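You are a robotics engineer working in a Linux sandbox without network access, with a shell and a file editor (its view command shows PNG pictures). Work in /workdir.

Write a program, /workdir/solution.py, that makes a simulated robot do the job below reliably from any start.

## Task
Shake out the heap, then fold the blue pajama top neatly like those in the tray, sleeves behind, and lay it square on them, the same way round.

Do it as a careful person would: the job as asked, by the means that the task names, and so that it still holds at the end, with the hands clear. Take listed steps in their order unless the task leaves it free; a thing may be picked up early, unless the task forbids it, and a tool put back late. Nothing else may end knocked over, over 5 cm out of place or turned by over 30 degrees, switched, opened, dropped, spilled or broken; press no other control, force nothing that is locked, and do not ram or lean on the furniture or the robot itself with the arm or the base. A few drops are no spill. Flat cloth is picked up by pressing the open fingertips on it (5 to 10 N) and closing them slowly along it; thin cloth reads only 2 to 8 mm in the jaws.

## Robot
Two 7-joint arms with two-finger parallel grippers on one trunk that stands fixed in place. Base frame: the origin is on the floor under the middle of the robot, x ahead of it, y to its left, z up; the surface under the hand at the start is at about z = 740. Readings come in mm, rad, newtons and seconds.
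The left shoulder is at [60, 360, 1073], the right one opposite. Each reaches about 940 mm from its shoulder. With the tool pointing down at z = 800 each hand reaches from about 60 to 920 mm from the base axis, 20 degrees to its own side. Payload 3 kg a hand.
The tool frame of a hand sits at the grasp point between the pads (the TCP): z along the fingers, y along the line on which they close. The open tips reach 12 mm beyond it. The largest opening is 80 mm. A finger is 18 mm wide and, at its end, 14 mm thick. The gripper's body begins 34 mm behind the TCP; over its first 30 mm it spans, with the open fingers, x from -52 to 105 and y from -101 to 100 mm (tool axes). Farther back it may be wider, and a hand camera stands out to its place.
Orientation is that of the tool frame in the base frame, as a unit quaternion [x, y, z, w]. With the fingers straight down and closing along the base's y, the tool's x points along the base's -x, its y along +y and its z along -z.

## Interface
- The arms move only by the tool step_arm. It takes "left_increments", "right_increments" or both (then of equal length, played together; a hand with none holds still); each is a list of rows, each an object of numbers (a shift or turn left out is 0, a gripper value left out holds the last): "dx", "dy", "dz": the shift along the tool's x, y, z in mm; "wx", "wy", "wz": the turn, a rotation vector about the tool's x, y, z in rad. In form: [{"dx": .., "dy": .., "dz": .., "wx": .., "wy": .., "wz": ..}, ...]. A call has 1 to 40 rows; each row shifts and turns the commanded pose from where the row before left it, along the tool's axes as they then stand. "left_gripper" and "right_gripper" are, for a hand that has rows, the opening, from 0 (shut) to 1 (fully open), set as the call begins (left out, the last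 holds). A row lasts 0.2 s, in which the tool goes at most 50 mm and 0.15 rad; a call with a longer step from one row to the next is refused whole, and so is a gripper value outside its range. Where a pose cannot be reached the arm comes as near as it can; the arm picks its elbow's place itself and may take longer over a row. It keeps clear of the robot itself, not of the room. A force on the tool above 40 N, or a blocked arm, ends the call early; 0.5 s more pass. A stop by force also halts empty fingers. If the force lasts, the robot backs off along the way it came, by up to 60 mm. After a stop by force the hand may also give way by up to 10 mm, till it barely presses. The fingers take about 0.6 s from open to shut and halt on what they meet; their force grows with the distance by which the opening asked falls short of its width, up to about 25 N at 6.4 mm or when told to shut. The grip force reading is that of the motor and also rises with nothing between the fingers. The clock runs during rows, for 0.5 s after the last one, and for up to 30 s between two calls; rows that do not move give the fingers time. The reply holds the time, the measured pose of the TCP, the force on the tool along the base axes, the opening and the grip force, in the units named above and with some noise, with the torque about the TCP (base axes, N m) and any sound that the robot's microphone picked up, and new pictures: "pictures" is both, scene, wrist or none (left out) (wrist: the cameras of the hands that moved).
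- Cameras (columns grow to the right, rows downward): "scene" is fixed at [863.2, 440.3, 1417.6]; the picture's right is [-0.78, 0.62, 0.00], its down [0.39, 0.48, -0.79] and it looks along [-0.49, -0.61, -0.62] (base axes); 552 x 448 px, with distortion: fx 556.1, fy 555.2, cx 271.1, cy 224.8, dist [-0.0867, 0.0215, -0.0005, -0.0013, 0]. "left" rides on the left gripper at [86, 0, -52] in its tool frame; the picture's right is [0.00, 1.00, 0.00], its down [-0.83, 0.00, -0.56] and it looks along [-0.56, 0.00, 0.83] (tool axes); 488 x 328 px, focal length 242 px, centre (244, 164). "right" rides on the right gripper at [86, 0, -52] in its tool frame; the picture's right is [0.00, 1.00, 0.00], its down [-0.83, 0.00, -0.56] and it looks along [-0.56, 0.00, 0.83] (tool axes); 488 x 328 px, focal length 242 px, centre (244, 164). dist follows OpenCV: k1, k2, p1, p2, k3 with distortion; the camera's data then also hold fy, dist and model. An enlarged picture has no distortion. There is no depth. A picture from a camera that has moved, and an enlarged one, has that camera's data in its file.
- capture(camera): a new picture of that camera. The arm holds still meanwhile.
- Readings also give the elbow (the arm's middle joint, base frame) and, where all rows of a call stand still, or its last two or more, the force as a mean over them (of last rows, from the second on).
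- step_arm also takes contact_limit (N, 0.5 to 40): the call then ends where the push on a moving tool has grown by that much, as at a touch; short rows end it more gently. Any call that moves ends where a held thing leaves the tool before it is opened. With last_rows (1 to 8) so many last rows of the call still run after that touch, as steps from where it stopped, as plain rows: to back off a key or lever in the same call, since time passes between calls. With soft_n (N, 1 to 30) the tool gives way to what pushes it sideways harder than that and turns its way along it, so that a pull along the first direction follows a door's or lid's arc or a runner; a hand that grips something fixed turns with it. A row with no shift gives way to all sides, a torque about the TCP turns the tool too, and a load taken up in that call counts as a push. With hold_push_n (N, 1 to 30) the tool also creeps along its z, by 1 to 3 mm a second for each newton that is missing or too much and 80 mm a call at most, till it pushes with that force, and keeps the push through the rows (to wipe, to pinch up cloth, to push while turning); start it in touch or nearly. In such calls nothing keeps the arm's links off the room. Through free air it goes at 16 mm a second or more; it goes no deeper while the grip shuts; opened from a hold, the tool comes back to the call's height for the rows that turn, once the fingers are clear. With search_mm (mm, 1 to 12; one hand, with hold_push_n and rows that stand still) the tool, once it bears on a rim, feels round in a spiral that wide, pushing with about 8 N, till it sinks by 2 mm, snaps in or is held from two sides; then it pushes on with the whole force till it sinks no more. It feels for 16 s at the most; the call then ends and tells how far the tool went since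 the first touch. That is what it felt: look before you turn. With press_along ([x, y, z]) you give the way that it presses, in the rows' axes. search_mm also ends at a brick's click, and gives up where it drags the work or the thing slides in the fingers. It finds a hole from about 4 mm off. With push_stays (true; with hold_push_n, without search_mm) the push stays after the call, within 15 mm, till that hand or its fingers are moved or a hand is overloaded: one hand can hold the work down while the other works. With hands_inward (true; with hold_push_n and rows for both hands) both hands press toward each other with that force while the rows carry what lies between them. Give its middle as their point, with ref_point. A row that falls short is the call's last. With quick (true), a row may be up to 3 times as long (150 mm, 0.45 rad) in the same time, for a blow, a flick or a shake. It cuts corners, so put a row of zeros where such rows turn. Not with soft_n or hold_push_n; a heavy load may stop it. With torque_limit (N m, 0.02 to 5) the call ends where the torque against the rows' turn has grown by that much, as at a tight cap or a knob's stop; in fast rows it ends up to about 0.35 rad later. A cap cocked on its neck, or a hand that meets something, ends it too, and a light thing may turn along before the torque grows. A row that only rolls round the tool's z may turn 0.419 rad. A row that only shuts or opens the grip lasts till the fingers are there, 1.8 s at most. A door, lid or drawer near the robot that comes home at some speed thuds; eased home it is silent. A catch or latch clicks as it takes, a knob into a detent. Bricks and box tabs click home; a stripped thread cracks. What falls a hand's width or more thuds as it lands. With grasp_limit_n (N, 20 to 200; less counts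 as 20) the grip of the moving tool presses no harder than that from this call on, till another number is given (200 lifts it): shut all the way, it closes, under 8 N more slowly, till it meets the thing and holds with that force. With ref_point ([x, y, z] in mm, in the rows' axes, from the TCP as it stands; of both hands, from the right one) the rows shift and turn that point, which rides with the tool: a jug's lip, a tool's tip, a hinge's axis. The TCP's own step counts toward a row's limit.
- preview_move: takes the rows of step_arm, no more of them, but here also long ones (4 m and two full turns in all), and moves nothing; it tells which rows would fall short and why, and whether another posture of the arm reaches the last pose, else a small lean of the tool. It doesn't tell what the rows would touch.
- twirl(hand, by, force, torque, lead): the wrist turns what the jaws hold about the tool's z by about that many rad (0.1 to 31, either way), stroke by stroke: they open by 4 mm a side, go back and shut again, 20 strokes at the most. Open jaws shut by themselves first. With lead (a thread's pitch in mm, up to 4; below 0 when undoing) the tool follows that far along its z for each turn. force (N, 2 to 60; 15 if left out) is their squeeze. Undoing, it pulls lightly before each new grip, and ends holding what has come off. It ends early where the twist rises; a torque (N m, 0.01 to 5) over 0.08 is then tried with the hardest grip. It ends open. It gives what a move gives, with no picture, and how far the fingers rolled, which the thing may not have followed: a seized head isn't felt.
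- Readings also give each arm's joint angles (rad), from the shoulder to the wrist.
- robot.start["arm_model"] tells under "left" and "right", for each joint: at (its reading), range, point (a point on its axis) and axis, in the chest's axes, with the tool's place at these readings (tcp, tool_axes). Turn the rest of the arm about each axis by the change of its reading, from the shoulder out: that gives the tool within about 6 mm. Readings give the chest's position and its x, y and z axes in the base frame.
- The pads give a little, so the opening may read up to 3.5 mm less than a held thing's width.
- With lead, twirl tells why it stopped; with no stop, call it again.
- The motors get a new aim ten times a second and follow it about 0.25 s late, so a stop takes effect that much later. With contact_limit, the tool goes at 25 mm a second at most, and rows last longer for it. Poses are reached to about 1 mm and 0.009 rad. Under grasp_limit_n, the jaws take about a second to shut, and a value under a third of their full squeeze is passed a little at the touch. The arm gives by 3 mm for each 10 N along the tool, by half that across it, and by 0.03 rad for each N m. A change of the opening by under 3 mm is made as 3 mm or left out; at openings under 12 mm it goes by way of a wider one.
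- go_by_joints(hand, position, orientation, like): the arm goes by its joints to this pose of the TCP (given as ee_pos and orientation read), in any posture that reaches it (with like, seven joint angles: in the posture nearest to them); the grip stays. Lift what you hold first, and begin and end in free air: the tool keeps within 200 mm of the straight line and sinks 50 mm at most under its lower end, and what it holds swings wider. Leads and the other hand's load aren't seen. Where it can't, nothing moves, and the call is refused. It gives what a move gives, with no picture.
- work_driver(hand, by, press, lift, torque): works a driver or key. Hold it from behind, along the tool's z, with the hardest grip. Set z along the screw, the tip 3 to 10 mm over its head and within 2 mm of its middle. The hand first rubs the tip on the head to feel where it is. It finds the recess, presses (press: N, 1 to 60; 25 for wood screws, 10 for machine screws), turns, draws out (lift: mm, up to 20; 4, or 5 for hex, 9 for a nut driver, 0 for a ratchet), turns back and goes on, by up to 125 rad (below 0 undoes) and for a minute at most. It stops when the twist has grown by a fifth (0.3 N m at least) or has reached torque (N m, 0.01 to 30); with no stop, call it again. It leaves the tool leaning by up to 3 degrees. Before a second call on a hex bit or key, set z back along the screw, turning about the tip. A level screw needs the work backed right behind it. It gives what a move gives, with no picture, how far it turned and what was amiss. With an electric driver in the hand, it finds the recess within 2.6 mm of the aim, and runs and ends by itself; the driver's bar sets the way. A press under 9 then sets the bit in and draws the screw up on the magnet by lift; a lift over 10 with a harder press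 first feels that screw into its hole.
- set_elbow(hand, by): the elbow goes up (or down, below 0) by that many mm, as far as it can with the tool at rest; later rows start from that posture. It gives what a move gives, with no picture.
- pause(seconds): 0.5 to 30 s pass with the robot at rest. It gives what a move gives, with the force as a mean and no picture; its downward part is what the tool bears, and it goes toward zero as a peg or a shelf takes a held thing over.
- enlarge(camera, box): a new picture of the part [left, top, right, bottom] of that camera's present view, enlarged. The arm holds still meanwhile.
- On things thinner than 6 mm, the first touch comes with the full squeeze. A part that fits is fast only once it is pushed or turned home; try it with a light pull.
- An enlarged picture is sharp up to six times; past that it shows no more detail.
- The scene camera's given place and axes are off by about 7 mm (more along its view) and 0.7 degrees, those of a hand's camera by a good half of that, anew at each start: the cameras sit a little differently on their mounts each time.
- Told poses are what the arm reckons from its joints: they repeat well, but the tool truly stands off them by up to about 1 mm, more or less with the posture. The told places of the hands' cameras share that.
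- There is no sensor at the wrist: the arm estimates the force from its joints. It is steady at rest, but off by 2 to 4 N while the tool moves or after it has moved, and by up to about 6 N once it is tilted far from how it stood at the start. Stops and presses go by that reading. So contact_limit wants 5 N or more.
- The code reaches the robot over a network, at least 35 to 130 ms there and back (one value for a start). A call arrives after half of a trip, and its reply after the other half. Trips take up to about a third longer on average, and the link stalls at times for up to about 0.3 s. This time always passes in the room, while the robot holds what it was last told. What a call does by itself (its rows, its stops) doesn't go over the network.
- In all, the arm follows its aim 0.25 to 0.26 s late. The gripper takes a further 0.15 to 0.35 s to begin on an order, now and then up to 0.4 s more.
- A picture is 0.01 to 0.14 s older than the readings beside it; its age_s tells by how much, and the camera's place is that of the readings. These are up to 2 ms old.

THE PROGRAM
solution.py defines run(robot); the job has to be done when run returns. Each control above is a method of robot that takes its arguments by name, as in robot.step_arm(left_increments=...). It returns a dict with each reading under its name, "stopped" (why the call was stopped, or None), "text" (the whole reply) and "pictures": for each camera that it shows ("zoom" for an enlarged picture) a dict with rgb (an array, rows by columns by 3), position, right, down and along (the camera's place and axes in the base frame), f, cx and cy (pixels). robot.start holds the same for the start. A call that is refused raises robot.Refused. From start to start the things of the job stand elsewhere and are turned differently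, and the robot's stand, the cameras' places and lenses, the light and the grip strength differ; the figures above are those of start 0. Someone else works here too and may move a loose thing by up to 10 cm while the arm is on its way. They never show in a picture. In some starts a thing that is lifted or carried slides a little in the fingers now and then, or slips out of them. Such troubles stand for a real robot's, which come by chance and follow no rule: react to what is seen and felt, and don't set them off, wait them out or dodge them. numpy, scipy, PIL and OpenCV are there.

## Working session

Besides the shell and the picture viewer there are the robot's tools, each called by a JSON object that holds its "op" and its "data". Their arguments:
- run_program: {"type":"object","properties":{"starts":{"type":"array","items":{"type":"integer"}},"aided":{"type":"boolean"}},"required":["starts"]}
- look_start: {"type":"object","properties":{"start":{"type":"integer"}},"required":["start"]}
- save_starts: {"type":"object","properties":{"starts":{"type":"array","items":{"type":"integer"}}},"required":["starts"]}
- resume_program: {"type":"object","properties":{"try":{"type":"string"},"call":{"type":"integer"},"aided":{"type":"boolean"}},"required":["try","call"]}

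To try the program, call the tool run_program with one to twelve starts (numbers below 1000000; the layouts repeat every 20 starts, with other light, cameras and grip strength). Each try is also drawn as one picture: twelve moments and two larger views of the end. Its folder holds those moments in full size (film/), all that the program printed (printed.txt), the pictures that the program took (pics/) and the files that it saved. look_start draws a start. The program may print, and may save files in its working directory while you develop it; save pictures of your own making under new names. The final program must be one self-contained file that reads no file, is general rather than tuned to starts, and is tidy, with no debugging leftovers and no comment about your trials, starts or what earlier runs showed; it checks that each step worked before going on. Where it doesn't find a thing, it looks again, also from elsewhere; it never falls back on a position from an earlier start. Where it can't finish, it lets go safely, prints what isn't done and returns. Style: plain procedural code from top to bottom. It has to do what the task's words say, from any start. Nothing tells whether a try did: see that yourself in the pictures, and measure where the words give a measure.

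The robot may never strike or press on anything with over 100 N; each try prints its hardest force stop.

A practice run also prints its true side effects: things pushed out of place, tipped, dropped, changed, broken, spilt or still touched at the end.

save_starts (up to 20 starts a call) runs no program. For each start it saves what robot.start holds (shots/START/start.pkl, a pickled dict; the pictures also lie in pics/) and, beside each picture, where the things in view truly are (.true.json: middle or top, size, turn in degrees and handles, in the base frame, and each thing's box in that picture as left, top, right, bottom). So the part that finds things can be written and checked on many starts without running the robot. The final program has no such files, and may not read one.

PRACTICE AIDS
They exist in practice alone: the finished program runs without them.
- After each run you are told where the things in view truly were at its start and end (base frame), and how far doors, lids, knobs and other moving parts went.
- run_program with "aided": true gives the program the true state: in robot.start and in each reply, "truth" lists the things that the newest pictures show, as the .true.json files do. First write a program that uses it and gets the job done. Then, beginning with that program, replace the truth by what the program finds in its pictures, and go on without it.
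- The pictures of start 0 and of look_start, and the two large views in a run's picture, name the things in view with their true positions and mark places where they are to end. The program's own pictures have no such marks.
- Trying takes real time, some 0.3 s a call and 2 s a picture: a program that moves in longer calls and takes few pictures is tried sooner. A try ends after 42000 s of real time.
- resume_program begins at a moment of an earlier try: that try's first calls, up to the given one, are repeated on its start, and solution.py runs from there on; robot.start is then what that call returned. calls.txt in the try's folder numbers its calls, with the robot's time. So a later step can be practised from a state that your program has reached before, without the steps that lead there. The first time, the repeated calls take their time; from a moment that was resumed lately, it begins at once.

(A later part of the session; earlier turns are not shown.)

```bash
cd /workdir; cat src/a_head.py src/b_move.py
```

```text
"""Shake out the blue pajama top, fold it and lay it on the pile in the tray.

Lengths are in mm and angles in degrees. A hand's pose is [x, y, z, yaw, lean_x, lean_y]:
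at yaw 0 the fingers close along the base's y, and the lean tells which way they point.
A garment's frame is (origin, heading): u runs from the collar to the hem, v across.
"""
import cv2
import numpy as np
from scipy import ndimage, optimize, spatial
from scipy.spatial.transform import Rotation

HANDS = ("left", "right")
SIDE = {"left": 1, "right": -1}
SHOULDER = {hand: np.array([60.0, 360.0 * SIDE[hand], 1073.0]) for hand in HANDS}
FINGERS_DOWN = np.diag([-1.0, 1.0, -1.0])
TABLE_Z = 740.0

# Balls (x, y, z, radius in the tool frame) that cover a gripper, its camera and the wrist.
HAND_BALLS = np.array([[0, -70, -62, 38], [0, 70, -62, 38], [-8, 0, -65, 46], [86, 0, -52, 28],
                       [0, 0, -135, 68], [0, 0, -205, 58], [0, 0, -255, 52]], float)
ARM_RADII = np.r_[HAND_BALLS[:, 3], 60, 60, 60, 60]

# The map of the table as seen from above.
CELL = 2.0
MAP_X = np.arange(120.0, 1100.0, CELL)
MAP_Y = np.arange(-800.0, 700.0, CELL)
MAP_XY = np.stack(np.meshgrid(MAP_X, MAP_Y, indexing="ij"), -1)

# The cut of the top: half of its outline (u, v) when it lies flat.
LENGTH = 431.0
HALF_WIDTH = 158.0
OUTLINE = {
    "yoke": [(16, 0), (13, 28), (0, 53), (17, 72), (42, 135)],
    "sleeve": [(42, 135), (103, 247), (180, 201), (173, 161)],
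    "side": [(200, HALF_WIDTH), (LENGTH, HALF_WIDTH)],
    "hem": [(LENGTH, HALF_WIDTH), (LENGTH, 0)],
}
CUFF_GRIP = np.array([125.0, 222.0])
HEM_GRIP = np.array([LENGTH - 16, HALF_WIDTH - 16])

# The robot's latest readings.
NOW = {}


# ---------------------------------------------------------------- geometry

def unit(angle):
    return np.array([np.cos(np.radians(angle)), np.sin(np.radians(angle))])


def heading(vector):
    return float(np.degrees(np.arctan2(vector[1], vector[0])))


def wrap(angle, period=360.0):
    return (angle + period / 2) % period - period / 2


def to_base(frame, uv):
    return frame[0] + np.asarray(uv, float) @ np.array([unit(frame[1]), unit(frame[1] + 90)])


def to_frame(frame, xy):
    return (np.asarray(xy, float) - frame[0]) @ np.array([unit(frame[1]), unit(frame[1] + 90)]).T


def along_line(corners, spacing=6.0):
    """Evenly spaced points on a polyline."""
    corners = np.asarray(corners, float)
    run_length = np.r_[0, np.cumsum(np.linalg.norm(np.diff(corners, axis=0), axis=1))]
    at = np.arange(spacing / 2, run_length[-1], spacing)
    return np.stack([np.interp(at, run_length, corners[:, i]) for i in (0, 1)], -1)


# ---------------------------------------------------------------- moving

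def lean_matrix(lean):
    lean = np.asarray(lean, float)
    turn = np.stack([lean[..., 1], -lean[..., 0], np.zeros(lean.shape[:-1])], -1)
    return Rotation.from_rotvec(turn, degrees=True).as_matrix()


def tool_axes(pose):
    pose = np.asarray(pose, float)
    yaw = Rotation.from_rotvec(pose[..., 3:4] * [0, 0, 1], degrees=True).as_matrix()
    return lean_matrix(pose[..., 4:]) @ yaw @ FINGERS_DOWN


def pose_of(hand):
    axes = Rotation.from_quat(NOW[hand + "_orientation"]).as_matrix()
    lean = np.degrees(np.arccos(np.clip(-axes[2, 2], -1, 1))) * unit(heading(axes[:, 2]))
    yaw = heading(-(lean_matrix(lean).T @ axes)[:, 0])
    return np.array([*NOW[hand + "_ee_pos"], wrap(yaw + 70 * SIDE[hand]) - 70 * SIDE[hand], *lean])


def shifted(poses, shift):
    return {hand: pose + np.r_[shift, 0, 0, 0] for hand, pose in poses.items()}


def raised(poses, by):
    return shifted(poses, [0, 0, by])


def wrist_from_shoulder(hand, poses):
    """Where the arm's wrist joint is for each pose, seen from its shoulder."""
    fingers = tool_axes(poses)[..., 2]
    flange = poses[..., :3] - 207 * fingers - SHOULDER[hand]
    across = flange - np.sum(flange * fingers, -1, keepdims=True) * fingers
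    return flange - 88 * across / np.linalg.norm(across, axis=-1, keepdims=True)


def arm_balls(hand, poses):
    """The middles of the balls that cover the hand and the forearm for each pose, with the elbow up."""
    wrist = wrist_from_shoulder(hand, poses)
    reach = np.linalg.norm(wrist, axis=-1, keepdims=True)
    upward = np.cross(np.cross(wrist, [0, 0, 1]), wrist)
    along = (reach ** 2 + 327 ** 2 - 393 ** 2) / (2 * reach)
    elbow = (along * wrist / reach
             + np.sqrt(np.maximum(327 ** 2 - along ** 2, 0)) * upward / np.linalg.norm(upward, axis=-1, keepdims=True))
    forearm = np.stack([SHOULDER[hand] + wrist + share * (elbow - wrist) for share in (0, 0.2, 0.4, 0.6)], 1)
    return np.hstack([poses[:, None, :3] + HAND_BALLS[:, :3] @ tool_axes(poses).transpose(0, 2, 1), forearm])


def strain(hand, poses):
    """How awkward each pose is for the arm: too far, too near, or with the wrist wound up."""
    wrist = wrist_from_shoulder(hand, poses)
    bearing = np.degrees(np.arctan2(wrist[..., 1], wrist[..., 0]))
    wind = np.abs(SIDE[hand] * (poses[..., 3] - bearing) + 45)
    return ((np.maximum(np.linalg.norm(wrist, axis=-1) - 640, 0) / 20) ** 3 + (np.maximum(wind - 120, 0) / 12) ** 3
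            + (np.maximum(215 - np.linalg.norm(wrist[..., :2], axis=-1), 0) / 20) ** 2
            + np.sum(poses[..., 4:] ** 2, -1) / 25 ** 2)


def easiest(options, costs):
    """The cheapest of each hand's optional poses such that the two arms keep clear of each other."""
    if len(options) == 1:
        return {hand: poses[np.argmin(costs[hand])] for hand, poses in options.items()}
    left, right = (arm_balls(hand, options[hand]) for hand in HANDS)
    apart = spatial.distance.cdist(left.reshape(-1, 3), right.reshape(-1, 3)).reshape(left.shape[:2] + right.shape[:2])
    clearance = (apart - ARM_RADII[:, None, None] - ARM_RADII).min(axis=(1, 3))
    total = costs["left"][:, None] + costs["right"] + (np.maximum(70 - clearance, 0) / 15) ** 3
    i, j = np.unravel_index(total.argmin(), total.shape)
    return {"left": options["left"][i], "right": options["right"][j]}


def carrying_poses(places, yaws):
    """Poses at these places and yaws, leaning only as far as reach and room demand."""
    leans = [(a, b) for a in range(-36, 37, 6) for b in range(-36, 37, 6) if np.hypot(a, b) < 40]
    options = {hand: np.array([[*place, yaws[hand], *lean] for lean in leans]) for hand, place in places.items()}
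    return easiest(options, {hand: strain(hand, poses) for hand, poses in options.items()})


def pinching_poses(places, closing, slack, afterwards=None):
    """Poses with both fingertips level that close along the given heading, give or take the slack.

    afterwards holds (place, turn) for each hand: where it has to go next, and turned by how much.
    """
    options, costs = {}, {}
    for hand, place in places.items():
        yaws = wrap(closing + np.arange(0, 360, 15) + 70 * SIDE[hand]) - 70 * SIDE[hand]
        poses = np.array([[*place, yaw, *(pitch * unit(yaw))] for yaw in yaws for pitch in range(-32, 33, 8)])
        costs[hand] = strain(hand, poses) + (wrap(poses[:, 3] + 90 - closing, 180) / slack) ** 2
        if afterwards:
            place, turn = afterwards[hand]
            wind = np.abs(SIDE[hand] * (poses[:, 3] + turn - heading(place[:2] - SHOULDER[hand][:2])) + 45)
            costs[hand] += (np.maximum(wind - 105, 0) / 12) ** 3
        options[hand] = poses
    return easiest(options, costs)


def play(robot, paths, grip=None, **settings):
    """One step_arm call that takes each hand through its poses; returns why it stopped, or None."""
    for hand, path in paths.items():
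        path = np.array([pose_of(hand), *path])
        axes = tool_axes(path)
        shifts = np.einsum("nij,ni->nj", axes[:-1], np.diff(path[:, :3], axis=0))
        turns = Rotation.from_matrix(axes[:-1].transpose(0, 2, 1) @ axes[1:]).as_rotvec()
        settings[hand + "_increments"] = [dict(zip(("dx", "dy", "dz", "wx", "wy", "wz"), row))
                                          for row in np.round(np.hstack([shifts, turns]), 5).tolist()]
        if grip is not None:
            settings[hand + "_gripper"] = grip / 80.0
    NOW.update(robot.step_arm(**settings))
    return NOW["stopped"]


def hold_still(robot, hands, rows, **settings):
    return play(robot, {hand: [pose_of(hand)] * rows for hand in hands}, **settings)


def rows_through(waypoints, step):
    paths = {hand: [pose_of(hand)] for hand in waypoints[0]}
    for goal in waypoints:
        changes = [goal[hand] - path[-1] for hand, path in paths.items()]
        count = max(max(np.linalg.norm(c[:3]) / step, np.linalg.norm(c[3:]) / 7.5) for c in changes)
        for hand, path in paths.items():
            path.extend(np.linspace(path[-1], goal[hand], int(count) + 2)[1:])
    return {hand: path[1:] for hand, path in paths.items()}


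def move(robot, *waypoints, step=45.0, **settings):
    """Take the hands through the waypoints; raises RuntimeError if they don't get there."""
    paths = rows_through(waypoints, step)
    while any(paths.values()):
        part = {hand: path[:40] for hand, path in paths.items()}
        stopped = play(robot, part, **settings)
        if stopped:
            raise RuntimeError(stopped)
        for hand, path in part.items():
            if np.linalg.norm(pose_of(hand)[:3] - path[-1][:3]) > 15:
                raise RuntimeError(f"the {hand} hand fell short of its goal")
        paths = {hand: path[40:] for hand, path in paths.items()}


def raise_elbows(robot):
    """Bring an elbow that has swung out to the side back up, away from the walls."""
    for hand in HANDS:
        sideways = unit(heading(pose_of(hand)[:2] - SHOULDER[hand][:2]) + 90)
        if abs((np.array(NOW[hand + "_elbow"]) - SHOULDER[hand])[:2] @ sideways) > 120:
            NOW.update(robot.set_elbow(hand=hand, by=250))
```

```bash
cd /workdir; cat src/c_see.py src/d_look.py; cat dev/hook.py dev/build.py dev/rv.py
```

```text
# ---------------------------------------------------------------- seeing

def project(picture, points):
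    ray = np.asarray(points, float) - picture["position"]
    depth = np.maximum(ray @ picture["along"], 1.0)
    return np.stack([picture["cx"] + picture["f"] * (ray @ picture["right"]) / depth,
                     picture["cy"] + picture["f"] * (ray @ picture["down"]) / depth], -1)


def top_view(picture, z):
    """A hand camera's picture drawn on the map at height z, and where on the map it has a free view."""
    pixels = project(picture, np.dstack([MAP_XY, np.full(MAP_XY.shape[:2], z)])).astype(np.float32)
    column, row = pixels[..., 0], pixels[..., 1]
    rows, columns = picture["rgb"].shape[:2]
    seen = (column > 1) & (column < columns - 2) & (row > 1) & (row < rows - 2)
    seen &= (row - picture["cy"]) / picture["f"] < 0.25  # the fingers fill the picture's foot
    rgb = cv2.remap(cv2.GaussianBlur(picture["rgb"], (0, 0), 0.7), column, row, cv2.INTER_LINEAR)
    return rgb.astype(np.float32), seen


def is_blue(rgb):
    return (rgb[..., 2] > 1.13 * rgb[..., 0] + 2) & (rgb[..., 1] > 1.04 * rgb[..., 0])


def red_patch(picture, z):
    """The largest red patch of a picture on the map, and whether it is wholly in view."""
    rgb, seen = top_view(picture, z)
    tint = rgb / np.median(picture["rgb"][:220].reshape(-1, 3), axis=0)
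    patch = largest_patch((tint[..., 0] > 1.4 * tint[..., 1]) & (tint[..., 2] > 0.8 * tint[..., 1])
                          & (tint[..., 0] > 0.42) & seen)
    return patch, bool(seen[ndimage.binary_dilation(patch, iterations=2)].all())


def largest_patch(mask):
    labels, count = ndimage.label(ndimage.binary_opening(mask))
    if count == 0:
        return np.zeros_like(mask)
    return ndimage.binary_fill_holes(labels == 1 + np.argmax(np.bincount(labels.ravel())[1:]))


def area(mask):
    return float(mask.sum()) * CELL ** 2


def border(mask):
    """The outline of a patch on the map, as points in order."""
    contours, _ = cv2.findContours(mask.astype(np.uint8), cv2.RETR_EXTERNAL, cv2.CHAIN_APPROX_NONE)
    cells = max(contours, key=len)[:, 0]
    return MAP_XY[cells[:, 1], cells[:, 0]]


def sample(image, xy):
    cells = (np.asarray(xy, float).reshape(-1, 2) - MAP_XY[0, 0]) / CELL
    return ndimage.map_coordinates(np.asarray(image, np.float32), cells.T, order=1, mode="nearest")


def map_cloth(pictures, z):
    """The blue top on the map, with its yellow chest print; None if the pictures don't show it."""
    covered = np.ones(MAP_XY.shape[:2], bool)
    in_view = np.zeros_like(covered)
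    printed = np.zeros_like(covered)
    for picture in pictures:
        rgb, seen = top_view(picture, z)
        blue = is_blue(rgb) & seen
        if blue.any() and (seen & ~blue).any():
            table = np.median(rgb[ndimage.binary_dilation(blue, iterations=20) & seen & ~blue], axis=0)
            tint = rgb / table
            enclosed = cv2.morphologyEx(blue.astype(np.uint8), cv2.MORPH_CLOSE, np.ones((41, 41))) > 0
            yellow = ndimage.binary_opening((tint[..., 2] < 0.72 * tint[..., 1]) & (tint[..., 1] > 0.85) & enclosed)
            printed |= yellow
            blue |= ndimage.binary_dilation(yellow, iterations=2) & enclosed
        covered &= blue | ~seen
        in_view |= seen
    mask = largest_patch(ndimage.binary_closing(covered & in_view, iterations=2))
    if area(mask) < 4000:
        return None
    depth = ndimage.distance_transform_edt(mask) - ndimage.distance_transform_edt(~mask)
    return {"mask": mask, "depth": (depth * CELL).astype(np.float32), "border": border(mask),
            "middle": MAP_XY[mask].mean(0), "print": printed & mask,
            "whole": bool(in_view[ndimage.binary_dilation(mask, iterations=3)].all())}


def fit_cut(cloth):
    """The frame in which the top's cut agrees best with the cloth's outline."""
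    half = np.vstack([along_line(part) for part in OUTLINE.values()])
    points = np.vstack([half, half[::-1] * [1, -1]])
    step, reach = 3 * CELL, 48
    near_edge = np.exp(-0.5 * (cloth["depth"][::3, ::3] / 8) ** 2)
    near_edge = np.pad(near_edge, reach).astype(np.float32)
    inside = np.pad(cloth["mask"][::3, ::3], reach).astype(np.float32)
    centre = np.array([LENGTH / 2, 0])
    best = (-1.0, None)
    for angle in range(0, 360, 3):
        cells = np.round(to_base((0, angle), points - centre) / step).astype(np.int32) + reach
        line = np.zeros((2 * reach + 1,) * 2, np.float32)
        np.add.at(line, (cells[:, 0], cells[:, 1]), 1 / len(cells))
        shape = cv2.fillPoly(np.zeros_like(line), [cells[:, ::-1].copy()], 1 / float(inside.sum()))
        score = cv2.matchTemplate(near_edge, line, cv2.TM_CCORR) + cv2.matchTemplate(inside, shape, cv2.TM_CCORR)
        if score.max() > best[0]:
            i, j = np.unravel_index(score.argmax(), score.shape)
            best = (score.max(), (MAP_XY[3 * i, 3 * j], angle))
    middle, angle = best[1]
    return settle(cloth, (to_base((middle, angle), -centre), angle), points)


def settle(cloth, frame, points, scale=8.0):
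    """Shift and turn a frame a little so that these (u, v) come to lie on the cloth's edge."""
    centre = points.mean(0)

    def misses(p):
        return sample(cloth["depth"], to_base((p[:2], p[2]), points - centre)).astype(float)

    def slopes(p):
        return np.stack([misses(p + nudge) - misses(p - nudge) for nudge in 0.5 * np.eye(3)], -1)

    fit = optimize.least_squares(misses, np.r_[to_base(frame, centre), frame[1]], slopes, loss="arctan", f_scale=scale).x
    return to_base((fit[:2], fit[2]), -centre), wrap(fit[2])


def refit(cloth, frame, side):
    """The top's frame when only this side of it still lies spread."""
    points = np.vstack([along_line(OUTLINE[part]) * [1, half] for part in ("yoke", "side", "hem") for half in (1, -1)])
    points = points[points[:, 1] * side > -65]
    return settle(cloth, settle(cloth, frame, points, 30.0), points)


def agreement(cloth, frame, part, sides=(1, -1), within=12.0):
    """The share of a part of the cut's outline that the cloth's edge follows."""
    points = np.vstack([along_line(OUTLINE[part]) * [1, side] for side in sides])
    return float(np.mean(np.abs(sample(cloth["depth"], to_base(frame, points))) < within))


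def map_pile(pictures):
    """The top garment of the pile, from two views: its frame, length, width and height; or None."""
    rays = []
    for picture in pictures:
        patch, whole = red_patch(picture, TABLE_Z)
        if area(patch) < 20000 or not whole:
            return None
        foot = MAP_XY[patch].mean(0)
        rays.append((foot, (picture["position"][:2] - foot) / (picture["position"][2] - TABLE_Z)))
    slant = rays[0][1] - rays[1][1]
    z = TABLE_Z + float(np.clip((rays[1][0] - rays[0][0]) @ slant / (slant @ slant), 10, 150))
    patch, _ = red_patch(pictures[-1], z)
    middle, _, angle = cv2.minAreaRect(border(patch).astype(np.float32))
    frames = [(np.array(middle), angle + turn) for turn in (0, 90, 180, 270)]
    pile = measure_packet(patch, max(frames, key=lambda frame: neck_depth(patch, frame))[1])
    pile["z"] = z
    return pile


def neck_depth(mask, frame):
    """How far the middle of the patch's low-u end lies behind the two collar tips."""
    u, v = to_frame(frame, MAP_XY[mask]).T
    return u[np.abs(v) < 15].min() - max(u[v > 25].min(), u[v < -25].min())


def measure_packet(mask, angle):
    """The rectangle of a folded garment whose u runs roughly along angle, and what sticks out of it."""
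    points = MAP_XY[mask]
    frame = (points.mean(0), angle)
    for _ in range(3):
        u, v = to_frame(frame, points).T
        at = np.linspace(u.min() + 0.22 * np.ptp(u), u.max() - 0.1 * np.ptp(u), 21)
        edges = np.array([[v[np.abs(u - a) < 2].min(), v[np.abs(u - a) < 2].max()] for a in at])
        slope = np.median((edges[10:] - edges[:-10]).mean(1)) / (at[10] - at[0])
        frame = (frame[0], frame[1] + np.degrees(np.arctan(slope)))
    low, high = np.median(edges, axis=0)
    frame = (to_base(frame, [u.min(), (low + high) / 2]), wrap(frame[1]))
    u, v = to_frame(frame, points).T
    ends = [u[np.abs(v - a) < 2].max() for a in np.linspace(-0.4, 0.4, 17) * (high - low)]
    length = float(np.median(ends))
    return {"frame": frame, "length": length, "width": float(high - low),
            "excess": float(max(np.abs(v).max() - (high - low) / 2, u.max() - length)),
            "fill": area(mask) / (length * (high - low))}


def near_table_edge(picture, from_x):
    """The x of the first straight edge that runs across the table between from_x and the robot."""
    rgb, seen = top_view(picture, TABLE_Z)
    shade = np.log(rgb + 10)
    change = np.abs(shade[4:] - shade[:-4]).max(-1)
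    usable = seen[4:] & seen[:-4] & (np.abs(MAP_Y - picture["position"][1]) < 220)
    for i in range(int((from_x - MAP_X[0]) / CELL), 0, -1):
        if usable[i].sum() < 50 or np.percentile(change[i][usable[i]], 35) > 0.13:
            return float(MAP_X[i])
    return float(MAP_X[0])


# ---------------------------------------------------------------- looking

def close_up(robot, hand, picture, points):
    """An enlarged picture of the part of a hand camera's view that holds these points."""
    pixels = project(picture, points)
    rows, columns = picture["rgb"].shape[:2]
    low = np.clip(pixels.min(0) - 12, 0, [columns - 60, rows - 60])
    high = np.clip(pixels.max(0) + 12, low + 60, [columns, rows])
    return robot.enlarge(camera=hand, box=[int(value) for value in (*low, *high)])["pictures"]["zoom"]


def look_at_cloth(robot, near, z=TABLE_Z + 4):
    """Map the top with both hand cameras from above, from other places too if it isn't wholly in view."""
    others = [(560, 0), (560, 200), (560, -200)]
    cloth = None
    for _ in range(4):
        x, y = np.clip(near, [430, -130], [560, 130])
        poses = {hand: np.array([x, y + 165 * SIDE[hand], 1170, -90 * SIDE[hand], 0,
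                                 np.clip((near[1] - y) / 9, -20, 20) + 8 * SIDE[hand]]) for hand in HANDS}
        move(robot, poses, grip=80, pictures="wrist")
        pictures = NOW["pictures"]
        cloth = map_cloth([pictures[hand] for hand in HANDS], z)
        if cloth and cloth["whole"]:
            edge = np.c_[cloth["border"], np.full(len(cloth["border"]), z)]
            cloth = map_cloth([close_up(robot, hand, pictures[hand], edge) for hand in HANDS], z) or cloth
            break
        near = cloth["middle"] if cloth else others.pop() if others else near
    raise_elbows(robot)
    if cloth is None:
        raise RuntimeError("the blue top is nowhere to be seen")
    return cloth


def picture_from(robot, hand, pose):
    move(robot, {hand: np.array(pose, float)}, grip=80, pictures="wrist")
    return NOW["pictures"][hand]


def look_at_pile(robot, near=None):
    """Find the pile and measure it from two places; also returns the pictures."""
    searches = [("right", -360, -20), ("right", -360, 0), ("left", 360, -20), ("left", 360, 0)]
    while True:
        if near is not None:
            hand = "left" if near[1] > 0 else "right"
            x = np.clip(near[0] + 60, 400, 620)
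            pictures = [picture_from(robot, hand, [x, near[1] + SIDE[hand] * dy, 1050, 0, -26 + (near[0] + 60 - x) / 7, 0])
                        for dy in (-140, 20)]
            pile = map_pile(pictures)
            if pile and pile["fill"] > 0.85:
                pile["middle"] = to_base(pile["frame"], [pile["length"] / 2, 0])
                return pile
        if not searches:
            raise RuntimeError("the pile in the tray is nowhere to be seen")
        hand, y, lean = searches.pop(0)
        patch, _ = red_patch(picture_from(robot, hand, [480, y, 1190, 0, lean, 0]), TABLE_Z + 40)
        near = MAP_XY[patch].mean(0) if area(patch) > 8000 else None



# ---- development wrapper
import pickle, time, traceback
CAMS = __CAMS__
_T0 = time.time(); _N = [0]
def _f(a):
    if isinstance(a, dict): return "{" + " ".join(f"{k}:{_f(v)}" for k, v in a.items() if k not in ("mask", "depth", "border", "print", "cloth")) + "}"
    if isinstance(a, (list, tuple, np.ndarray)): return "[" + " ".join(_f(v) for v in a) + "]"
    if isinstance(a, (float, np.floating)): return ("%.2f" if abs(a) < 3 else "%.0f") % a if a else "0"
    return str(a)
def note(*a):
    open("log.txt", "a").write("#%d t%.0f " % (_N[0], NOW.get("clock", 0)) + " ".join(_f(x) for x in a) + "\n")
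print = lambda *a: note("PRINT", *a)
class _Spy:
    def __init__(s, r): s.r = r; s.start = r.start; s.Refused = r.Refused
    def __getattr__(s, n):
        def call(**kw):
            out = getattr(s.r, n)(**kw); _N[0] += 1
            rows = max([len(v) for k, v in kw.items() if k.endswith("increments")] + [0])
            t = "#%d t%.1f r%.0f %s %d %s stop=%s\n" % (_N[0], out.get("clock", -1), time.time() - _T0, n, rows, _f({k: v for k, v in kw.items() if not k.endswith("increments")}), out["stopped"])
            if "left_ee_pos" in out and n not in ("capture", "enlarge"):
                for h in HANDS: t += "    %s %s F%s gap %s %s q%s el%s\n" % (h[0], out[h + "_ee_pos"], _f(out[h + "_contact_force"]), out[h + "_finger_gap"], out[h + "_grip_force"], np.round(out[h + "_joint angles"], 1).tolist(), _f(out[h + "_elbow"]))
                t += "".join("    ! " + l + "\n" for l in out["text"].split("\n") if not l.startswith(("left_", "right_", "clock", "chest", "left joints", "right joints")))
            for b in out.get("truth") or []:
                if b["name"].startswith("blue"): t += "    T " + _f({k: b[k] for k in ("own_corners", "neck", "lies_open", "top_z", "corners")}) + "\n"
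            open("trace.txt", "a").write(t)
            for c, p in (out.get("pictures") or {}).items():
                p["id"] = "%03d%s" % (_N[0], c[0])
                cv2.imwrite("p%s.png" % p["id"], p["rgb"][..., ::-1]); pickle.dump({k: v for k, v in p.items() if k != "rgb"}, open("p%s.pkl" % p["id"], "wb"))
            return out
        return call
_mc = map_cloth
def map_cloth(pictures, z):
    c = _mc(pictures, z)
    open("maps.txt", "a").write("%s %s\n" % (z, " ".join(p["id"] for p in pictures)))
    return c
_run = run
P = {}
def run(robot):
    NOW.update(robot.start)
    k = -1
    if "scene" in (robot.start.get("pictures") or {}):
        k = min(CAMS, key=lambda i: np.linalg.norm(robot.start["pictures"]["scene"]["position"] - CAMS[i]))
    P.update(variant(k)); note("variant", k, P)
    try: (globals().get("dev_run") or _run)(_Spy(robot))
    except Exception: note("EXC", traceback.format_exc()[-700:])
    note("real", time.time() - _T0)
import glob,sys,re
s="".join(open(f).read() for f in sorted(glob.glob('/workdir/src/[a-y]_*.py')))
if sys.argv[1]=='final':
    s="".join(l for l in s.splitlines(True) if not re.match(r'\s*note\(',l) and '# DEV' not in l)
else:
    cams=re.search(r'CAMS = (.*)',open('/workdir/dev/base0.py').read()).group(1)
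    s+=open('/workdir/dev/hook.py').read().replace('__CAMS__',cams)+open(sys.argv[1]).read()
open('/workdir/solution.py','w').write(s); compile(s,'solution.py','exec')
# rv.py cellpx cols dirs... : one row of mapped views per run
exec(open('/workdir/dev/vis.py').read())
import os
w,cols=int(sys.argv[1]),int(sys.argv[2]); ims=[];labs=[]
for d in sys.argv[3:]:
    sl=slice(None)
    if '@' in d: d,t=d.split('@'); sl=eval('np.s_[%s]'%t)
    if not os.path.exists(d+'/maps.txt'): continue
    rows=[l.split() for l in open(d+'/maps.txt')]
    rows=[r for i,r in enumerate(rows) if r[1].endswith('z') or i+1==len(rows) or not rows[i+1][1].endswith('z')][sl]
    for r in rows:
        pics=[PIC(d,i) for i in r[1:]]; z=float(r[0]); c=map_cloth(pics,z)
        if c is None: continue
        size=int(max(75,np.ptp(c['border'],axis=0).max()/4+12))
        ims.append(draw(pics,c,None,z,size=size)); labs.append(d.split('start')[1]+':'+r[1])
    if len(rows)>4:
        while len(ims)%cols: ims.append(np.zeros((10,10,3),np.uint8)); labs.append('')
cv2.imwrite('/tmp/m.png',mont(ims,cols,w,labs))
```

{"op": "run_program", "data": {"starts": [0,3,7,12,2,8,14,16,19,4], "aided": true}}

```text
start 0: the program ran to its end; ended at 150 s after 76 calls; force stops 0; side effects: pajama top is still touched; picture: runs/009_start0/film.png
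truly, at the start (base frame, mm): blue pajama top middle [562.0, 17.0, 772.0], its own corners (two of the hem, then the upper outer ends) [[484.0, 33.0, 741.0], [557.0, 22.0, 741.0], [585.0, -91.0, 741.0], [528.0, 105.0, 741.0]], the middle of its top edge [638.0, -26.0, 745.0], 20% lying open; folded red pajama top middle [398.0, -373.0, 776.0], turned -61.0 degrees; folded yellow pajama top middle [401.0, -385.0, 755.0], turned -63.0 degrees; valet tray middle [400.0, -378.0, 747.0], turned -62.0 degrees
truly, at the end (base frame, mm): blue pajama top middle [476.0, -318.0, 796.0], its own corners (two of the hem, then the upper outer ends) [[400.0, -367.0, 800.0], [441.0, -337.0, 788.0], [562.0, -346.0, 741.0], [547.0, -218.0, 790.0]], the middle of its top edge [499.0, -204.0, 744.0], 27% lying open; folded red pajama top middle [398.0, -373.0, 776.0], turned -61.0 degrees; folded yellow pajama top middle [401.0, -385.0, 755.0], turned -63.0 degrees; valet tray middle [400.0, -378.0, 747.0], turned -62.0 degrees

start 3: the program ran to its end; ended at 161 s after 79 calls; force stops 0; side effects: pajama top is still touched; picture: runs/009_start3/film.png
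truly, at the start (base frame, mm): blue pajama top middle [686.0, -84.0, 772.0], its own corners (two of the hem, then the upper outer ends) [[609.0, -66.0, 741.0], [681.0, -79.0, 741.0], [707.0, -192.0, 741.0], [655.0, 5.0, 741.0]], the middle of its top edge [761.0, -129.0, 745.0], 20% lying open; folded red pajama top middle [436.0, -448.0, 776.0], turned -90.0 degrees; valet tray middle [435.0, -453.0, 747.0], turned -91.0 degrees
truly, at the end (base frame, mm): blue pajama top middle [484.0, -438.0, 800.0], its own corners (two of the hem, then the upper outer ends) [[562.0, -369.0, 782.0], [565.0, -488.0, 792.0], [559.0, -454.0, 753.0], [555.0, -334.0, 755.0]], the middle of its top edge [559.0, -455.0, 778.0], 27% lying open; folded red pajama top middle [436.0, -448.0, 776.0], turned -90.0 degrees; folded yellow pajama top middle [435.0, -457.0, 755.0], turned -92.0 degrees; valet tray middle [435.0, -453.0, 747.0], turned -91.0 degrees

start 7: the program ran to its end; ended at 156 s after 76 calls; force stops 0; side effects: pajama top is still touched; picture: runs/009_start7/film.png
truly, at the start (base frame, mm): blue pajama top middle [652.0, -122.0, 772.0], its own corners (two of the hem, then the upper outer ends) [[577.0, -94.0, 741.0], [647.0, -116.0, 741.0], [657.0, -232.0, 741.0], [632.0, -29.0, 741.0]], the middle of its top edge [719.0, -176.0, 745.0], 20% lying open; folded red pajama top middle [383.0, -350.0, 776.0], turned -106.0 degrees; folded yellow pajama top middle [378.0, -358.0, 755.0], turned -109.0 degrees; valet tray middle [380.0, -355.0, 747.0], turned -107.0 degrees
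truly, at the end (base frame, mm): blue pajama top middle [495.0, -389.0, 800.0], its own corners (two of the hem, then the upper outer ends) [[369.0, -376.0, 856.0], [429.0, -356.0, 818.0], [623.0, -467.0, 744.0], [551.0, -329.0, 751.0]], the middle of its top edge [496.0, -383.0, 754.0], 27% lying open; folded red pajama top middle [383.0, -350.0, 776.0], turned -106.0 degrees; folded yellow pajama top middle [378.0, -358.0, 755.0], turned -109.0 degrees; valet tray middle [380.0, -355.0, 747.0], turned -107.0 degrees

start 12: the program ran to its end; ended at 160 s after 76 calls; force stops 0; side effects: pajama top is still touched; picture: runs/009_start12/film.png
truly, at the start (base frame, mm): blue pajama top middle [630.0, 3.0, 772.0], its own corners (two of the hem, then the upper outer ends) [[556.0, 32.0, 741.0], [625.0, 9.0, 741.0], [633.0, -107.0, 741.0], [612.0, 96.0, 741.0]], the middle of its top edge [696.0, -53.0, 745.0], 21% lying open; folded red pajama top middle [376.0, -413.0, 776.0], turned -65.0 degrees; valet tray middle [377.0, -418.0, 747.0], turned -66.0 degrees
truly, at the end (base frame, mm): blue pajama top middle [436.0, -387.0, 803.0], its own corners (two of the hem, then the upper outer ends) [[454.0, -347.0, 788.0], [469.0, -399.0, 789.0], [555.0, -423.0, 741.0], [422.0, -364.0, 805.0]], the middle of its top edge [514.0, -388.0, 760.0], 25% lying open; folded red pajama top middle [376.0, -413.0, 776.0], turned -65.0 degrees; folded yellow pajama top middle [379.0, -423.0, 755.0], turned -67.0 degrees; valet tray middle [377.0, -418.0, 747.0], turned -66.0 degrees

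start 2: the program ran to its end; ended at 158 s after 76 calls; force stops 0; side effects: pajama top is still touched; picture: runs/009_start2/film.png
truly, at the start (base frame, mm): blue pajama top middle [642.0, -27.0, 772.0], its own corners (two of the hem, then the upper outer ends) [[564.0, -41.0, 741.0], [635.0, -24.0, 741.0], [703.0, -118.0, 741.0], [577.0, 43.0, 741.0]], the middle of its top edge [728.0, -39.0, 745.0], 20% lying open; folded red pajama top middle [465.0, -348.0, 776.0], turned -82.0 degrees; valet tray middle [465.0, -353.0, 747.0], turned -83.0 degrees
truly, at the end (base frame, mm): blue pajama top middle [525.0, -336.0, 805.0], its own corners (two of the hem, then the upper outer ends) [[549.0, -256.0, 758.0], [590.0, -359.0, 774.0], [621.0, -394.0, 744.0], [582.0, -250.0, 761.0]], the middle of its top edge [551.0, -307.0, 788.0], 26% lying open; folded red pajama top middle [465.0, -348.0, 776.0], turned -82.0 degrees; folded yellow pajama top middle [467.0, -351.0, 755.0], turned -85.0 degrees; valet tray middle [465.0, -353.0, 747.0], turned -83.0 degrees

start 8: the program ran to its end; ended at 211 s after 96 calls; force stops 0; side effects: none; picture: runs/009_start8/film.png
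truly, at the start (base frame, mm): blue pajama top middle [704.0, -213.0, 772.0], its own corners (two of the hem, then the upper outer ends) [[625.0, -205.0, 741.0], [698.0, -209.0, 741.0], [738.0, -319.0, 741.0], [662.0, -129.0, 741.0]], the middle of its top edge [784.0, -249.0, 745.0], 21% lying open; folded red pajama top middle [476.0, -488.0, 776.0], turned -92.0 degrees; folded yellow pajama top middle [475.0, -499.0, 755.0], turned -94.0 degrees; valet tray middle [475.0, -493.0, 747.0], turned -93.0 degrees
truly, at the end (base frame, mm): blue pajama top middle [494.0, -487.0, 804.0], its own corners (two of the hem, then the upper outer ends) [[578.0, -416.0, 796.0], [585.0, -563.0, 776.0], [513.0, -469.0, 806.0], [539.0, -495.0, 804.0]], the middle of its top edge [575.0, -501.0, 788.0], 27% lying open; folded red pajama top middle [476.0, -488.0, 776.0], turned -92.0 degrees; folded yellow pajama top middle [475.0, -499.0, 755.0], turned -94.0 degrees; valet tray middle [475.0, -493.0, 747.0], turned -93.0 degrees

start 14: the program ran to its end; ended at 164 s after 79 calls; force stops 1, the hardest at 49 N; side effects: pajama top is still touched; picture: runs/009_start14/film.png
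truly, at the start (base frame, mm): blue pajama top middle [656.0, -23.0, 772.0], its own corners (two of the hem, then the upper outer ends) [[579.0, -6.0, 741.0], [651.0, -18.0, 741.0], [677.0, -131.0, 741.0], [624.0, 66.0, 741.0]], the middle of its top edge [731.0, -68.0, 745.0], 21% lying open; folded red pajama top middle [404.0, -434.0, 776.0], turned -116.0 degrees; valet tray middle [401.0, -438.0, 747.0], turned -117.0 degrees
truly, at the end (base frame, mm): blue pajama top middle [428.0, -449.0, 804.0], its own corners (two of the hem, then the upper outer ends) [[492.0, -414.0, 804.0], [460.0, -523.0, 788.0], [521.0, -555.0, 772.0], [444.0, -406.0, 813.0]], the middle of its top edge [494.0, -493.0, 785.0], 27% lying open; folded red pajama top middle [398.0, -431.0, 776.0], turned -116.0 degrees; folded yellow pajama top middle [396.0, -435.0, 755.0], turned -119.0 degrees; valet tray middle [401.0, -438.0, 747.0], turned -117.0 degrees

start 16: the program ran to its end; ended at 121 s after 59 calls; force stops 0; side effects: pajama top is still touched; picture: runs/009_start16/film.png
truly, at the start (base frame, mm): blue pajama top middle [710.0, 20.0, 772.0], its own corners (two of the hem, then the upper outer ends) [[634.0, 44.0, 741.0], [705.0, 26.0, 741.0], [721.0, -89.0, 741.0], [686.0, 112.0, 741.0]], the middle of its top edge [781.0, -31.0, 745.0], 21% lying open; folded red pajama top middle [547.0, -437.0, 776.0], turned -71.0 degrees; folded yellow pajama top middle [549.0, -442.0, 755.0], turned -74.0 degrees; valet tray middle [547.0, -442.0, 747.0], turned -73.0 degrees
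truly, at the end (base frame, mm): blue pajama top middle [625.0, 77.0, 747.0], its own corners (two of the hem, then the upper outer ends) [[709.0, -128.0, 743.0], [543.0, -134.0, 759.0], [547.0, 163.0, 764.0], [684.0, 183.0, 767.0]], the middle of its top edge [616.0, 271.0, 742.0], 54% lying open; folded red pajama top middle [547.0, -437.0, 776.0], turned -71.0 degrees; valet tray middle [547.0, -442.0, 747.0], turned -73.0 degrees

start 19: the program ran to its end; ended at 72 s after 28 calls; force stops 0; side effects: pajama top is still touched; picture: runs/009_start19/film.png
truly, at the start (base frame, mm): blue pajama top middle [745.0, 177.0, 772.0], its own corners (two of the hem, then the upper outer ends) [[670.0, 205.0, 741.0], [740.0, 183.0, 741.0], [750.0, 67.0, 741.0], [726.0, 270.0, 741.0]], the middle of its top edge [812.0, 122.0, 745.0], 21% lying open; folded red pajama top middle [478.0, -188.0, 776.0], turned -86.0 degrees; folded yellow pajama top middle [480.0, -195.0, 755.0], turned -89.0 degrees; valet tray middle [477.0, -194.0, 747.0], turned -87.0 degrees
truly, at the end (base frame, mm): blue pajama top middle [528.0, 434.0, 946.0], its own corners (two of the hem, then the upper outer ends) [[684.0, 425.0, 1146.0], [390.0, 401.0, 1136.0], [356.0, 403.0, 817.0], [689.0, 424.0, 835.0]], the middle of its top edge [513.0, 458.0, 756.0], 18% lying open

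start 4: the program ran to its end; ended at 170 s after 73 calls; force stops 0; side effects: pajama top is still touched; picture: runs/009_start4/film.png
truly, at the start (base frame, mm): blue pajama top middle [694.0, 4.0, 772.0], its own corners (two of the hem, then the upper outer ends) [[616.0, -8.0, 741.0], [687.0, 7.0, 741.0], [753.0, -89.0, 741.0], [632.0, 76.0, 741.0]], the middle of its top edge [780.0, -10.0, 745.0], 20% lying open; folded red pajama top middle [532.0, -364.0, 776.0], turned -107.0 degrees; folded yellow pajama top middle [527.0, -371.0, 755.0], turned -110.0 degrees; valet tray middle [529.0, -368.0, 747.0], turned -108.0 degrees
truly, at the end (base frame, mm): blue pajama top middle [628.0, 61.0, 745.0], its own corners (two of the hem, then the upper outer ends) [[774.0, -170.0, 745.0], [526.0, -151.0, 742.0], [476.0, 142.0, 741.0], [774.0, 141.0, 741.0]], the middle of its top edge [618.0, 258.0, 742.0], 86% lying open; folded yellow pajama top middle [527.0, -371.0, 755.0], turned -110.0 degrees; valet tray middle [529.0, -368.0, 747.0], turned -108.0 degrees; folded red pajama top middle [534.0, -371.0, 776.0], turned -103.0 degrees
```

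```bash
cd /workdir/runs; for d in 009_*; do echo == $d; grep -v -E "^#[0-9]+ t[0-9]+ (heap|spread|fold|scene|carry)" $d/log.txt | cut -c1-230 | grep -v -E "^\s+(File|\^|return|move|try|packet|cloth|fold|pinch|lay|near)"; done; python3 ../dev/rv.py 170 9 009_*
```

```text
== 009_start0
#0 t0 variant 0 {inset:24 drag:50 hop:40 hdir:90 op:40 two:False top:50 tin:15 lean:25}
#7 t9 state [[562 174] -135] 27384 0 0 0.03 0.24 {1:0.93 -1:0}
#21 t36 state [[162 45] -1.04] 91044 64 1.00 0.95 0 {1:0.13 -1:0.48}
#34 t67 state [[386 270] -66] 138924 0 1.00 1.00 1.00 {1:0.56 -1:0.42}
#44 t85 refit [[386 264] -68]
#54 t103 strip {frame:[[394 268] -67] length:439 width:185 excess:2.42 fill:0.98}
#65 t122 packet {frame:[[397 256] -67] length:261 width:182 excess:17 fill:0.95}
#76 t150 EXC Traceback (most recent call last):
         ~~~~~~~~~~~~~~~~~~~~~~~~~~~~~~~~~~^^^^^^^^^^^^^
    ~~~~~~~~~~~^^^^^^^^^^^^^^^^^^^^^^
    ~~~~^^^^^^^^^^^^^^^^^^^^^^^^^^^^^^^^^^^^^^^^^^^^
    raise RuntimeError(f"the {hand} hand fell short of its goal")
RuntimeError: the right hand fell short of its goal

#76 t150 real 1595
== 009_start12
#0 t0 variant 12 {inset:24 drag:90 hop:40 hdir:90 op:30 two:False top:50 tin:15 lean:25}
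#7 t10 state [[688 156] -154] 28420 0 0 0.03 0.24 {1:0.88 -1:0}
#21 t39 state [[161 10] 0.31] 89340 0 1.00 0.91 0 {1:0.21 -1:0.49}
#34 t71 state [[364 265] -60] 139972 0 1.00 1.00 1.00 {1:0.68 -1:0.65}
#44 t92 refit [[360 260] -60]
#54 t110 strip {frame:[[369 260] -60] length:433 width:202 excess:6 fill:0.98}
#65 t135 packet {frame:[[378 254] -61] length:233 width:197 excess:6 fill:0.95}
#76 t160 EXC Traceback (most recent call last):
         ~~~~~~~~~~~~~~~~~~~~~~~~~~~~~~~~~~^^^^^^^^^^^^^
    ~~~~~~~~~~~^^^^^^^^^^^^^^^^^^^^^^
    ~~~~^^^^^^^^^^^^^^^^^^^^^^^^^^^^^^^^^^^^^^^^^^^^
    raise RuntimeError(f"the {hand} hand fell short of its goal")
RuntimeError: the right hand fell short of its goal

#76 t160 real 1628
== 009_start14
#0 t0 variant 14 {inset:24 drag:50 hop:30 hdir:90 op:30 two:False top:66 tin:22 lean:35}
#7 t10 state [[587 299] -63] 28704 0 0.35 0.36 0 {1:0 -1:0}
#21 t38 state [[160 38] -2.91] 90464 0 1.00 0.89 0 {1:0.13 -1:0.64}
#34 t71 state [[354 262] -61] 136972 0 1.00 1.00 1.00 {1:0.50 -1:0.49}
#44 t92 refit [[348 254] -61]
#54 t114 strip {frame:[[354 251] -59] length:433 width:193 excess:6 fill:0.97}
#65 t133 packet {frame:[[366 242] -61] length:244 width:188 excess:6 fill:0.96}
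#79 t164 EXC ).get("dev_run") or _run)(_Spy(robot))
         ~~~~~~~~~~~~~~~~~~~~~~~~~~~~~~~~~~^^^^^^^^^^^^^
    ~~~~~~~~~~~^^^^^^^^^^^^^^^^^^^^^^
    let_go(robot, [hand], 45 * unit(way), 50)
    ~~~~~~^^^^^^^^^^^^^^^^^^^^^^^^^^^^^^^^^^^
    ~~~~^^^^^^^^^^^^^^^^^^^^^^^^^^^^^^^^^^^^^^^^^^^^^^^^^^^^^^^^^^^^^^^^^^
    raise RuntimeError(f"the {hand} hand fell short of its goal")
RuntimeError: the right hand fell short of its goal

#79 t164 real 1760
== 009_start16
#0 t0 variant 16 {inset:24 drag:90 hop:30 hdir:90 op:30 two:True top:66 tin:22 lean:25}
#7 t9 state [[391 129] -30] 29856 0 0.42 0.30 0 {1:0 -1:0}
#21 t38 state [[198 16] -0.12] 93548 0 1.00 0.92 0 {1:0.23 -1:0.49}
#34 t71 state [[607 294] -86] 139068 0 1.00 1.00 1.00 {1:0.61 -1:0.39}
#44 t90 refit [[611 288] -88]
#55 t108 strip {frame:[[613 298] -86] length:441 width:194 excess:14 fill:0.99}
#59 t121 EXC un
         ~~~~~~~~~~~~~~~~~~~~~~~~~~~~~~~~~~^^^^^^^^^^^^^
    ~~~~~~~~~^^^^^^^^^^^^^^^^^^^^^^^^^^^^^^^^^^^^^^^^^^^^^^^^^^^^^^^^^^^^^^^^^^^^^^^^^^
    ~~~~~^^^^^^^^^^^^^^^^^^^^^^^^^^^^^^^^^^
    raise RuntimeError("the fingers closed on no cloth")
RuntimeError: the fingers closed on no cloth

#59 t121 real 1079
== 009_start19
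#0 t0 variant 19 {inset:24 drag:50 hop:30 hdir:0 op:40 two:False top:66 tin:22 lean:25}
#7 t12 state [[430 314] -36] 29328 0 0.52 0.39 0 {1:0 -1:0}
#21 t50 state [[166 191] 0.90] 95172 236 1.00 0.95 0 {1:0.23 -1:0.84}
#28 t72 EXC tion.py", line 741, in run
                   ~~~~~~~~~~^^^^^^^^^^^^^^^^^^^^^^^^^^^^^^^^^^
    ~~~~^^^^^^^^^^^^^^^^^^^^^^^^^^^^^^^^^^^^^^^^^^^^^^^^^^^^^^^
    raise RuntimeError(stopped)
RuntimeError: stopped in row 6 (left hand): the arm was blocked (arm near the other arm); the commanded pose is now the measured one

#28 t72 real 557
== 009_start2
#0 t0 variant 2 {inset:24 drag:50 hop:40 hdir:90 op:40 two:True top:50 tin:15 lean:25}
#7 t10 state [[600 120] -117] 28976 0 0 0.03 0.24 {1:0.91 -1:0}
#21 t39 state [[161 61] -0.90] 93192 208 1.00 0.93 0 {1:0.17 -1:0.43}
#34 t66 state [[552 287] -87] 140988 0 1.00 0.96 1.00 {1:0.54 -1:0.63}
#44 t84 refit [[543 286] -88]
#54 t106 strip {frame:[[551 290] -88] length:442 width:193 excess:6 fill:0.98}
#65 t132 packet {frame:[[555 277] -89] length:232 width:191 excess:6 fill:0.96}
#76 t158 EXC Traceback (most recent call last):
         ~~~~~~~~~~~~~~~~~~~~~~~~~~~~~~~~~~^^^^^^^^^^^^^
    ~~~~~~~~~~~^^^^^^^^^^^^^^^^^^^^^^
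    ~~~~^^^^^^^^^^^^^^^^^^^^^^^^^^^^^^^^^^^^^^^^^^^^
    raise RuntimeError(stopped)
RuntimeError: stopped in row 8 (right hand): the arm was blocked (forearm on something outside); the commanded pose is now the measured one

#76 t158 real 1623
== 009_start3
#0 t0 variant 3 {inset:24 drag:90 hop:40 hdir:90 op:40 two:True top:50 tin:15 lean:0}
#7 t11 state [[624 232] -64] 29516 0 0.38 0.36 0 {1:0 -1:0}
#21 t42 state [[165 17] 1.13] 92824 0 1.00 0.95 0 {1:0.23 -1:0.44}
#34 t72 state [[462 272] -74] 140012 0 1.00 0.96 1.00 {1:0.45 -1:0.48}
#44 t88 refit [[458 271] -76]
#54 t108 strip {frame:[[466 274] -76] length:442 width:193 excess:5 fill:0.98}
#65 t130 packet {frame:[[464 258] -76] length:229 width:195 excess:3 fill:0.95}
#79 t161 EXC ~~~~~~~~~~~~~~~~~~~~~~~~~~~~~~~^^^^^^^^^^^^^
    ~~~~~~~~~~~^^^^^^^^^^^^^^^^^^^^^^
    let_go(robot, [hand], 45 * unit(way), 50)
    ~~~~~~^^^^^^^^^^^^^^^^^^^^^^^^^^^^^^^^^^^
    ~~~~^^^^^^^^^^^^^^^^^^^^^^^^^^^^^^^^^^^^^^^^^^^^^^^^^^^^^^^^^^^^^^^^^^
    raise RuntimeError(stopped)
RuntimeError: stopped in row 3 (right hand): the arm was blocked (arm near the robot's body); the commanded pose is now the measured one

#79 t161 real 1743
== 009_start4
#0 t0 variant 4 {inset:24 drag:90 hop:30 hdir:90 op:40 two:False top:66 tin:22 lean:0}
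#7 t11 state [[560 64] 21] 26720 0 0 0 0.28 {1:0 -1:0.83}
#21 t37 state [[612 -265] 111] 62224 0 0.85 0.43 0 {1:0 -1:0}
#35 t71 state [[365 215] -108] 42380 0 0 0.37 0.52 {1:0.92 -1:0}
#49 t102 state [[507 -121] 120] 64484 0 0 0 0.96 {1:0 -1:1.02}
#63 t141 state [[197 34] -9] 90976 0 0.75 0.93 0 {1:0.68 -1:0.37}
#73 t170 EXC             ~~~~~~~~~~^^^^^^^^^^^^^^^^^^^^^^^^^^^^^^^^^^
    let_go(robot, HANDS, 20 * unit(way))
    ~~~~~~^^^^^^^^^^^^^^^^^^^^^^^^^^^^^^
    ~~~~^^^^^^^^^^^^^^^^^^^^^^^^^^^^^^^^^^^^^^^^^^^^^^^^^^^^^^^^^^^^^^^^^^
    raise RuntimeError(f"the {hand} hand fell short of its goal")
RuntimeError: the left hand fell short of its goal

#73 t170 real 2017
== 009_start7
#0 t0 variant 7 {inset:24 drag:50 hop:40 hdir:0 op:30 two:False top:50 tin:15 lean:35}
#7 t9 state [[894 -366] 146] 28904 0 0.42 0.29 0 {1:0 -1:0}
#21 t39 state [[162 30] -0.21] 91812 0 1.00 0.92 0 {1:0.17 -1:0.56}
#34 t66 state [[368 254] -61] 142808 0 1.00 1.00 1.00 {1:1.02 -1:0.53}
#44 t86 refit [[362 249] -61]
#54 t108 strip {frame:[[373 254] -61] length:439 width:201 excess:16 fill:0.97}
#65 t128 packet {frame:[[352 251] -55] length:317 width:197 excess:48 fill:0.93}
#76 t156 EXC Traceback (most recent call last):
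         ~~~~~~~~~~~~~~~~~~~~~~~~~~~~~~~~~~^^^^^^^^^^^^^
    ~~~~~~~~~~~^^^^^^^^^^^^^^^^^^^^^^
    ~~~~^^^^^^^^^^^^^^^^^^^^^^^^^^^^^^^^^^^^^^^^^^^^
    raise RuntimeError(f"the {hand} hand fell short of its goal")
RuntimeError: the right hand fell short of its goal

#76 t156 real 1594
== 009_start8
#0 t0 variant 8 {inset:24 drag:90 hop:30 hdir:0 op:40 two:False top:66 tin:22 lean:0}
#8 t11 state [[716 -56] -136] 28776 0 0 0.03 0.24 {1:0.91 -1:0}
#22 t44 state [[152 41] -2.19] 90548 0 1.00 0.86 0 {1:0.19 -1:0.60}
#35 t78 state [[511 283] -80] 136300 0 1.00 1.00 1.00 {1:0.66 -1:0.29}
#48 t108 state [[455 107] -60] 137256 0 1.00 0.91 1.00 {1:0.44 -1:1.03}
#58 t129 refit [[444 97] -60]
#68 t152 strip {frame:[[461 113] -61] length:436 width:183 excess:12 fill:0.97}
#79 t178 packet {frame:[[470 104] -61] length:234 width:181 excess:4 fill:0.92}
#95 t211 final {frame:[[605 -544] 160] length:226 width:200 excess:19 fill:0.88} {frame:[[584 -492] -180] length:214 width:172 excess:4 fill:0.96 z:770 middle:[477 -492]}
#96 t211 real 1953
```

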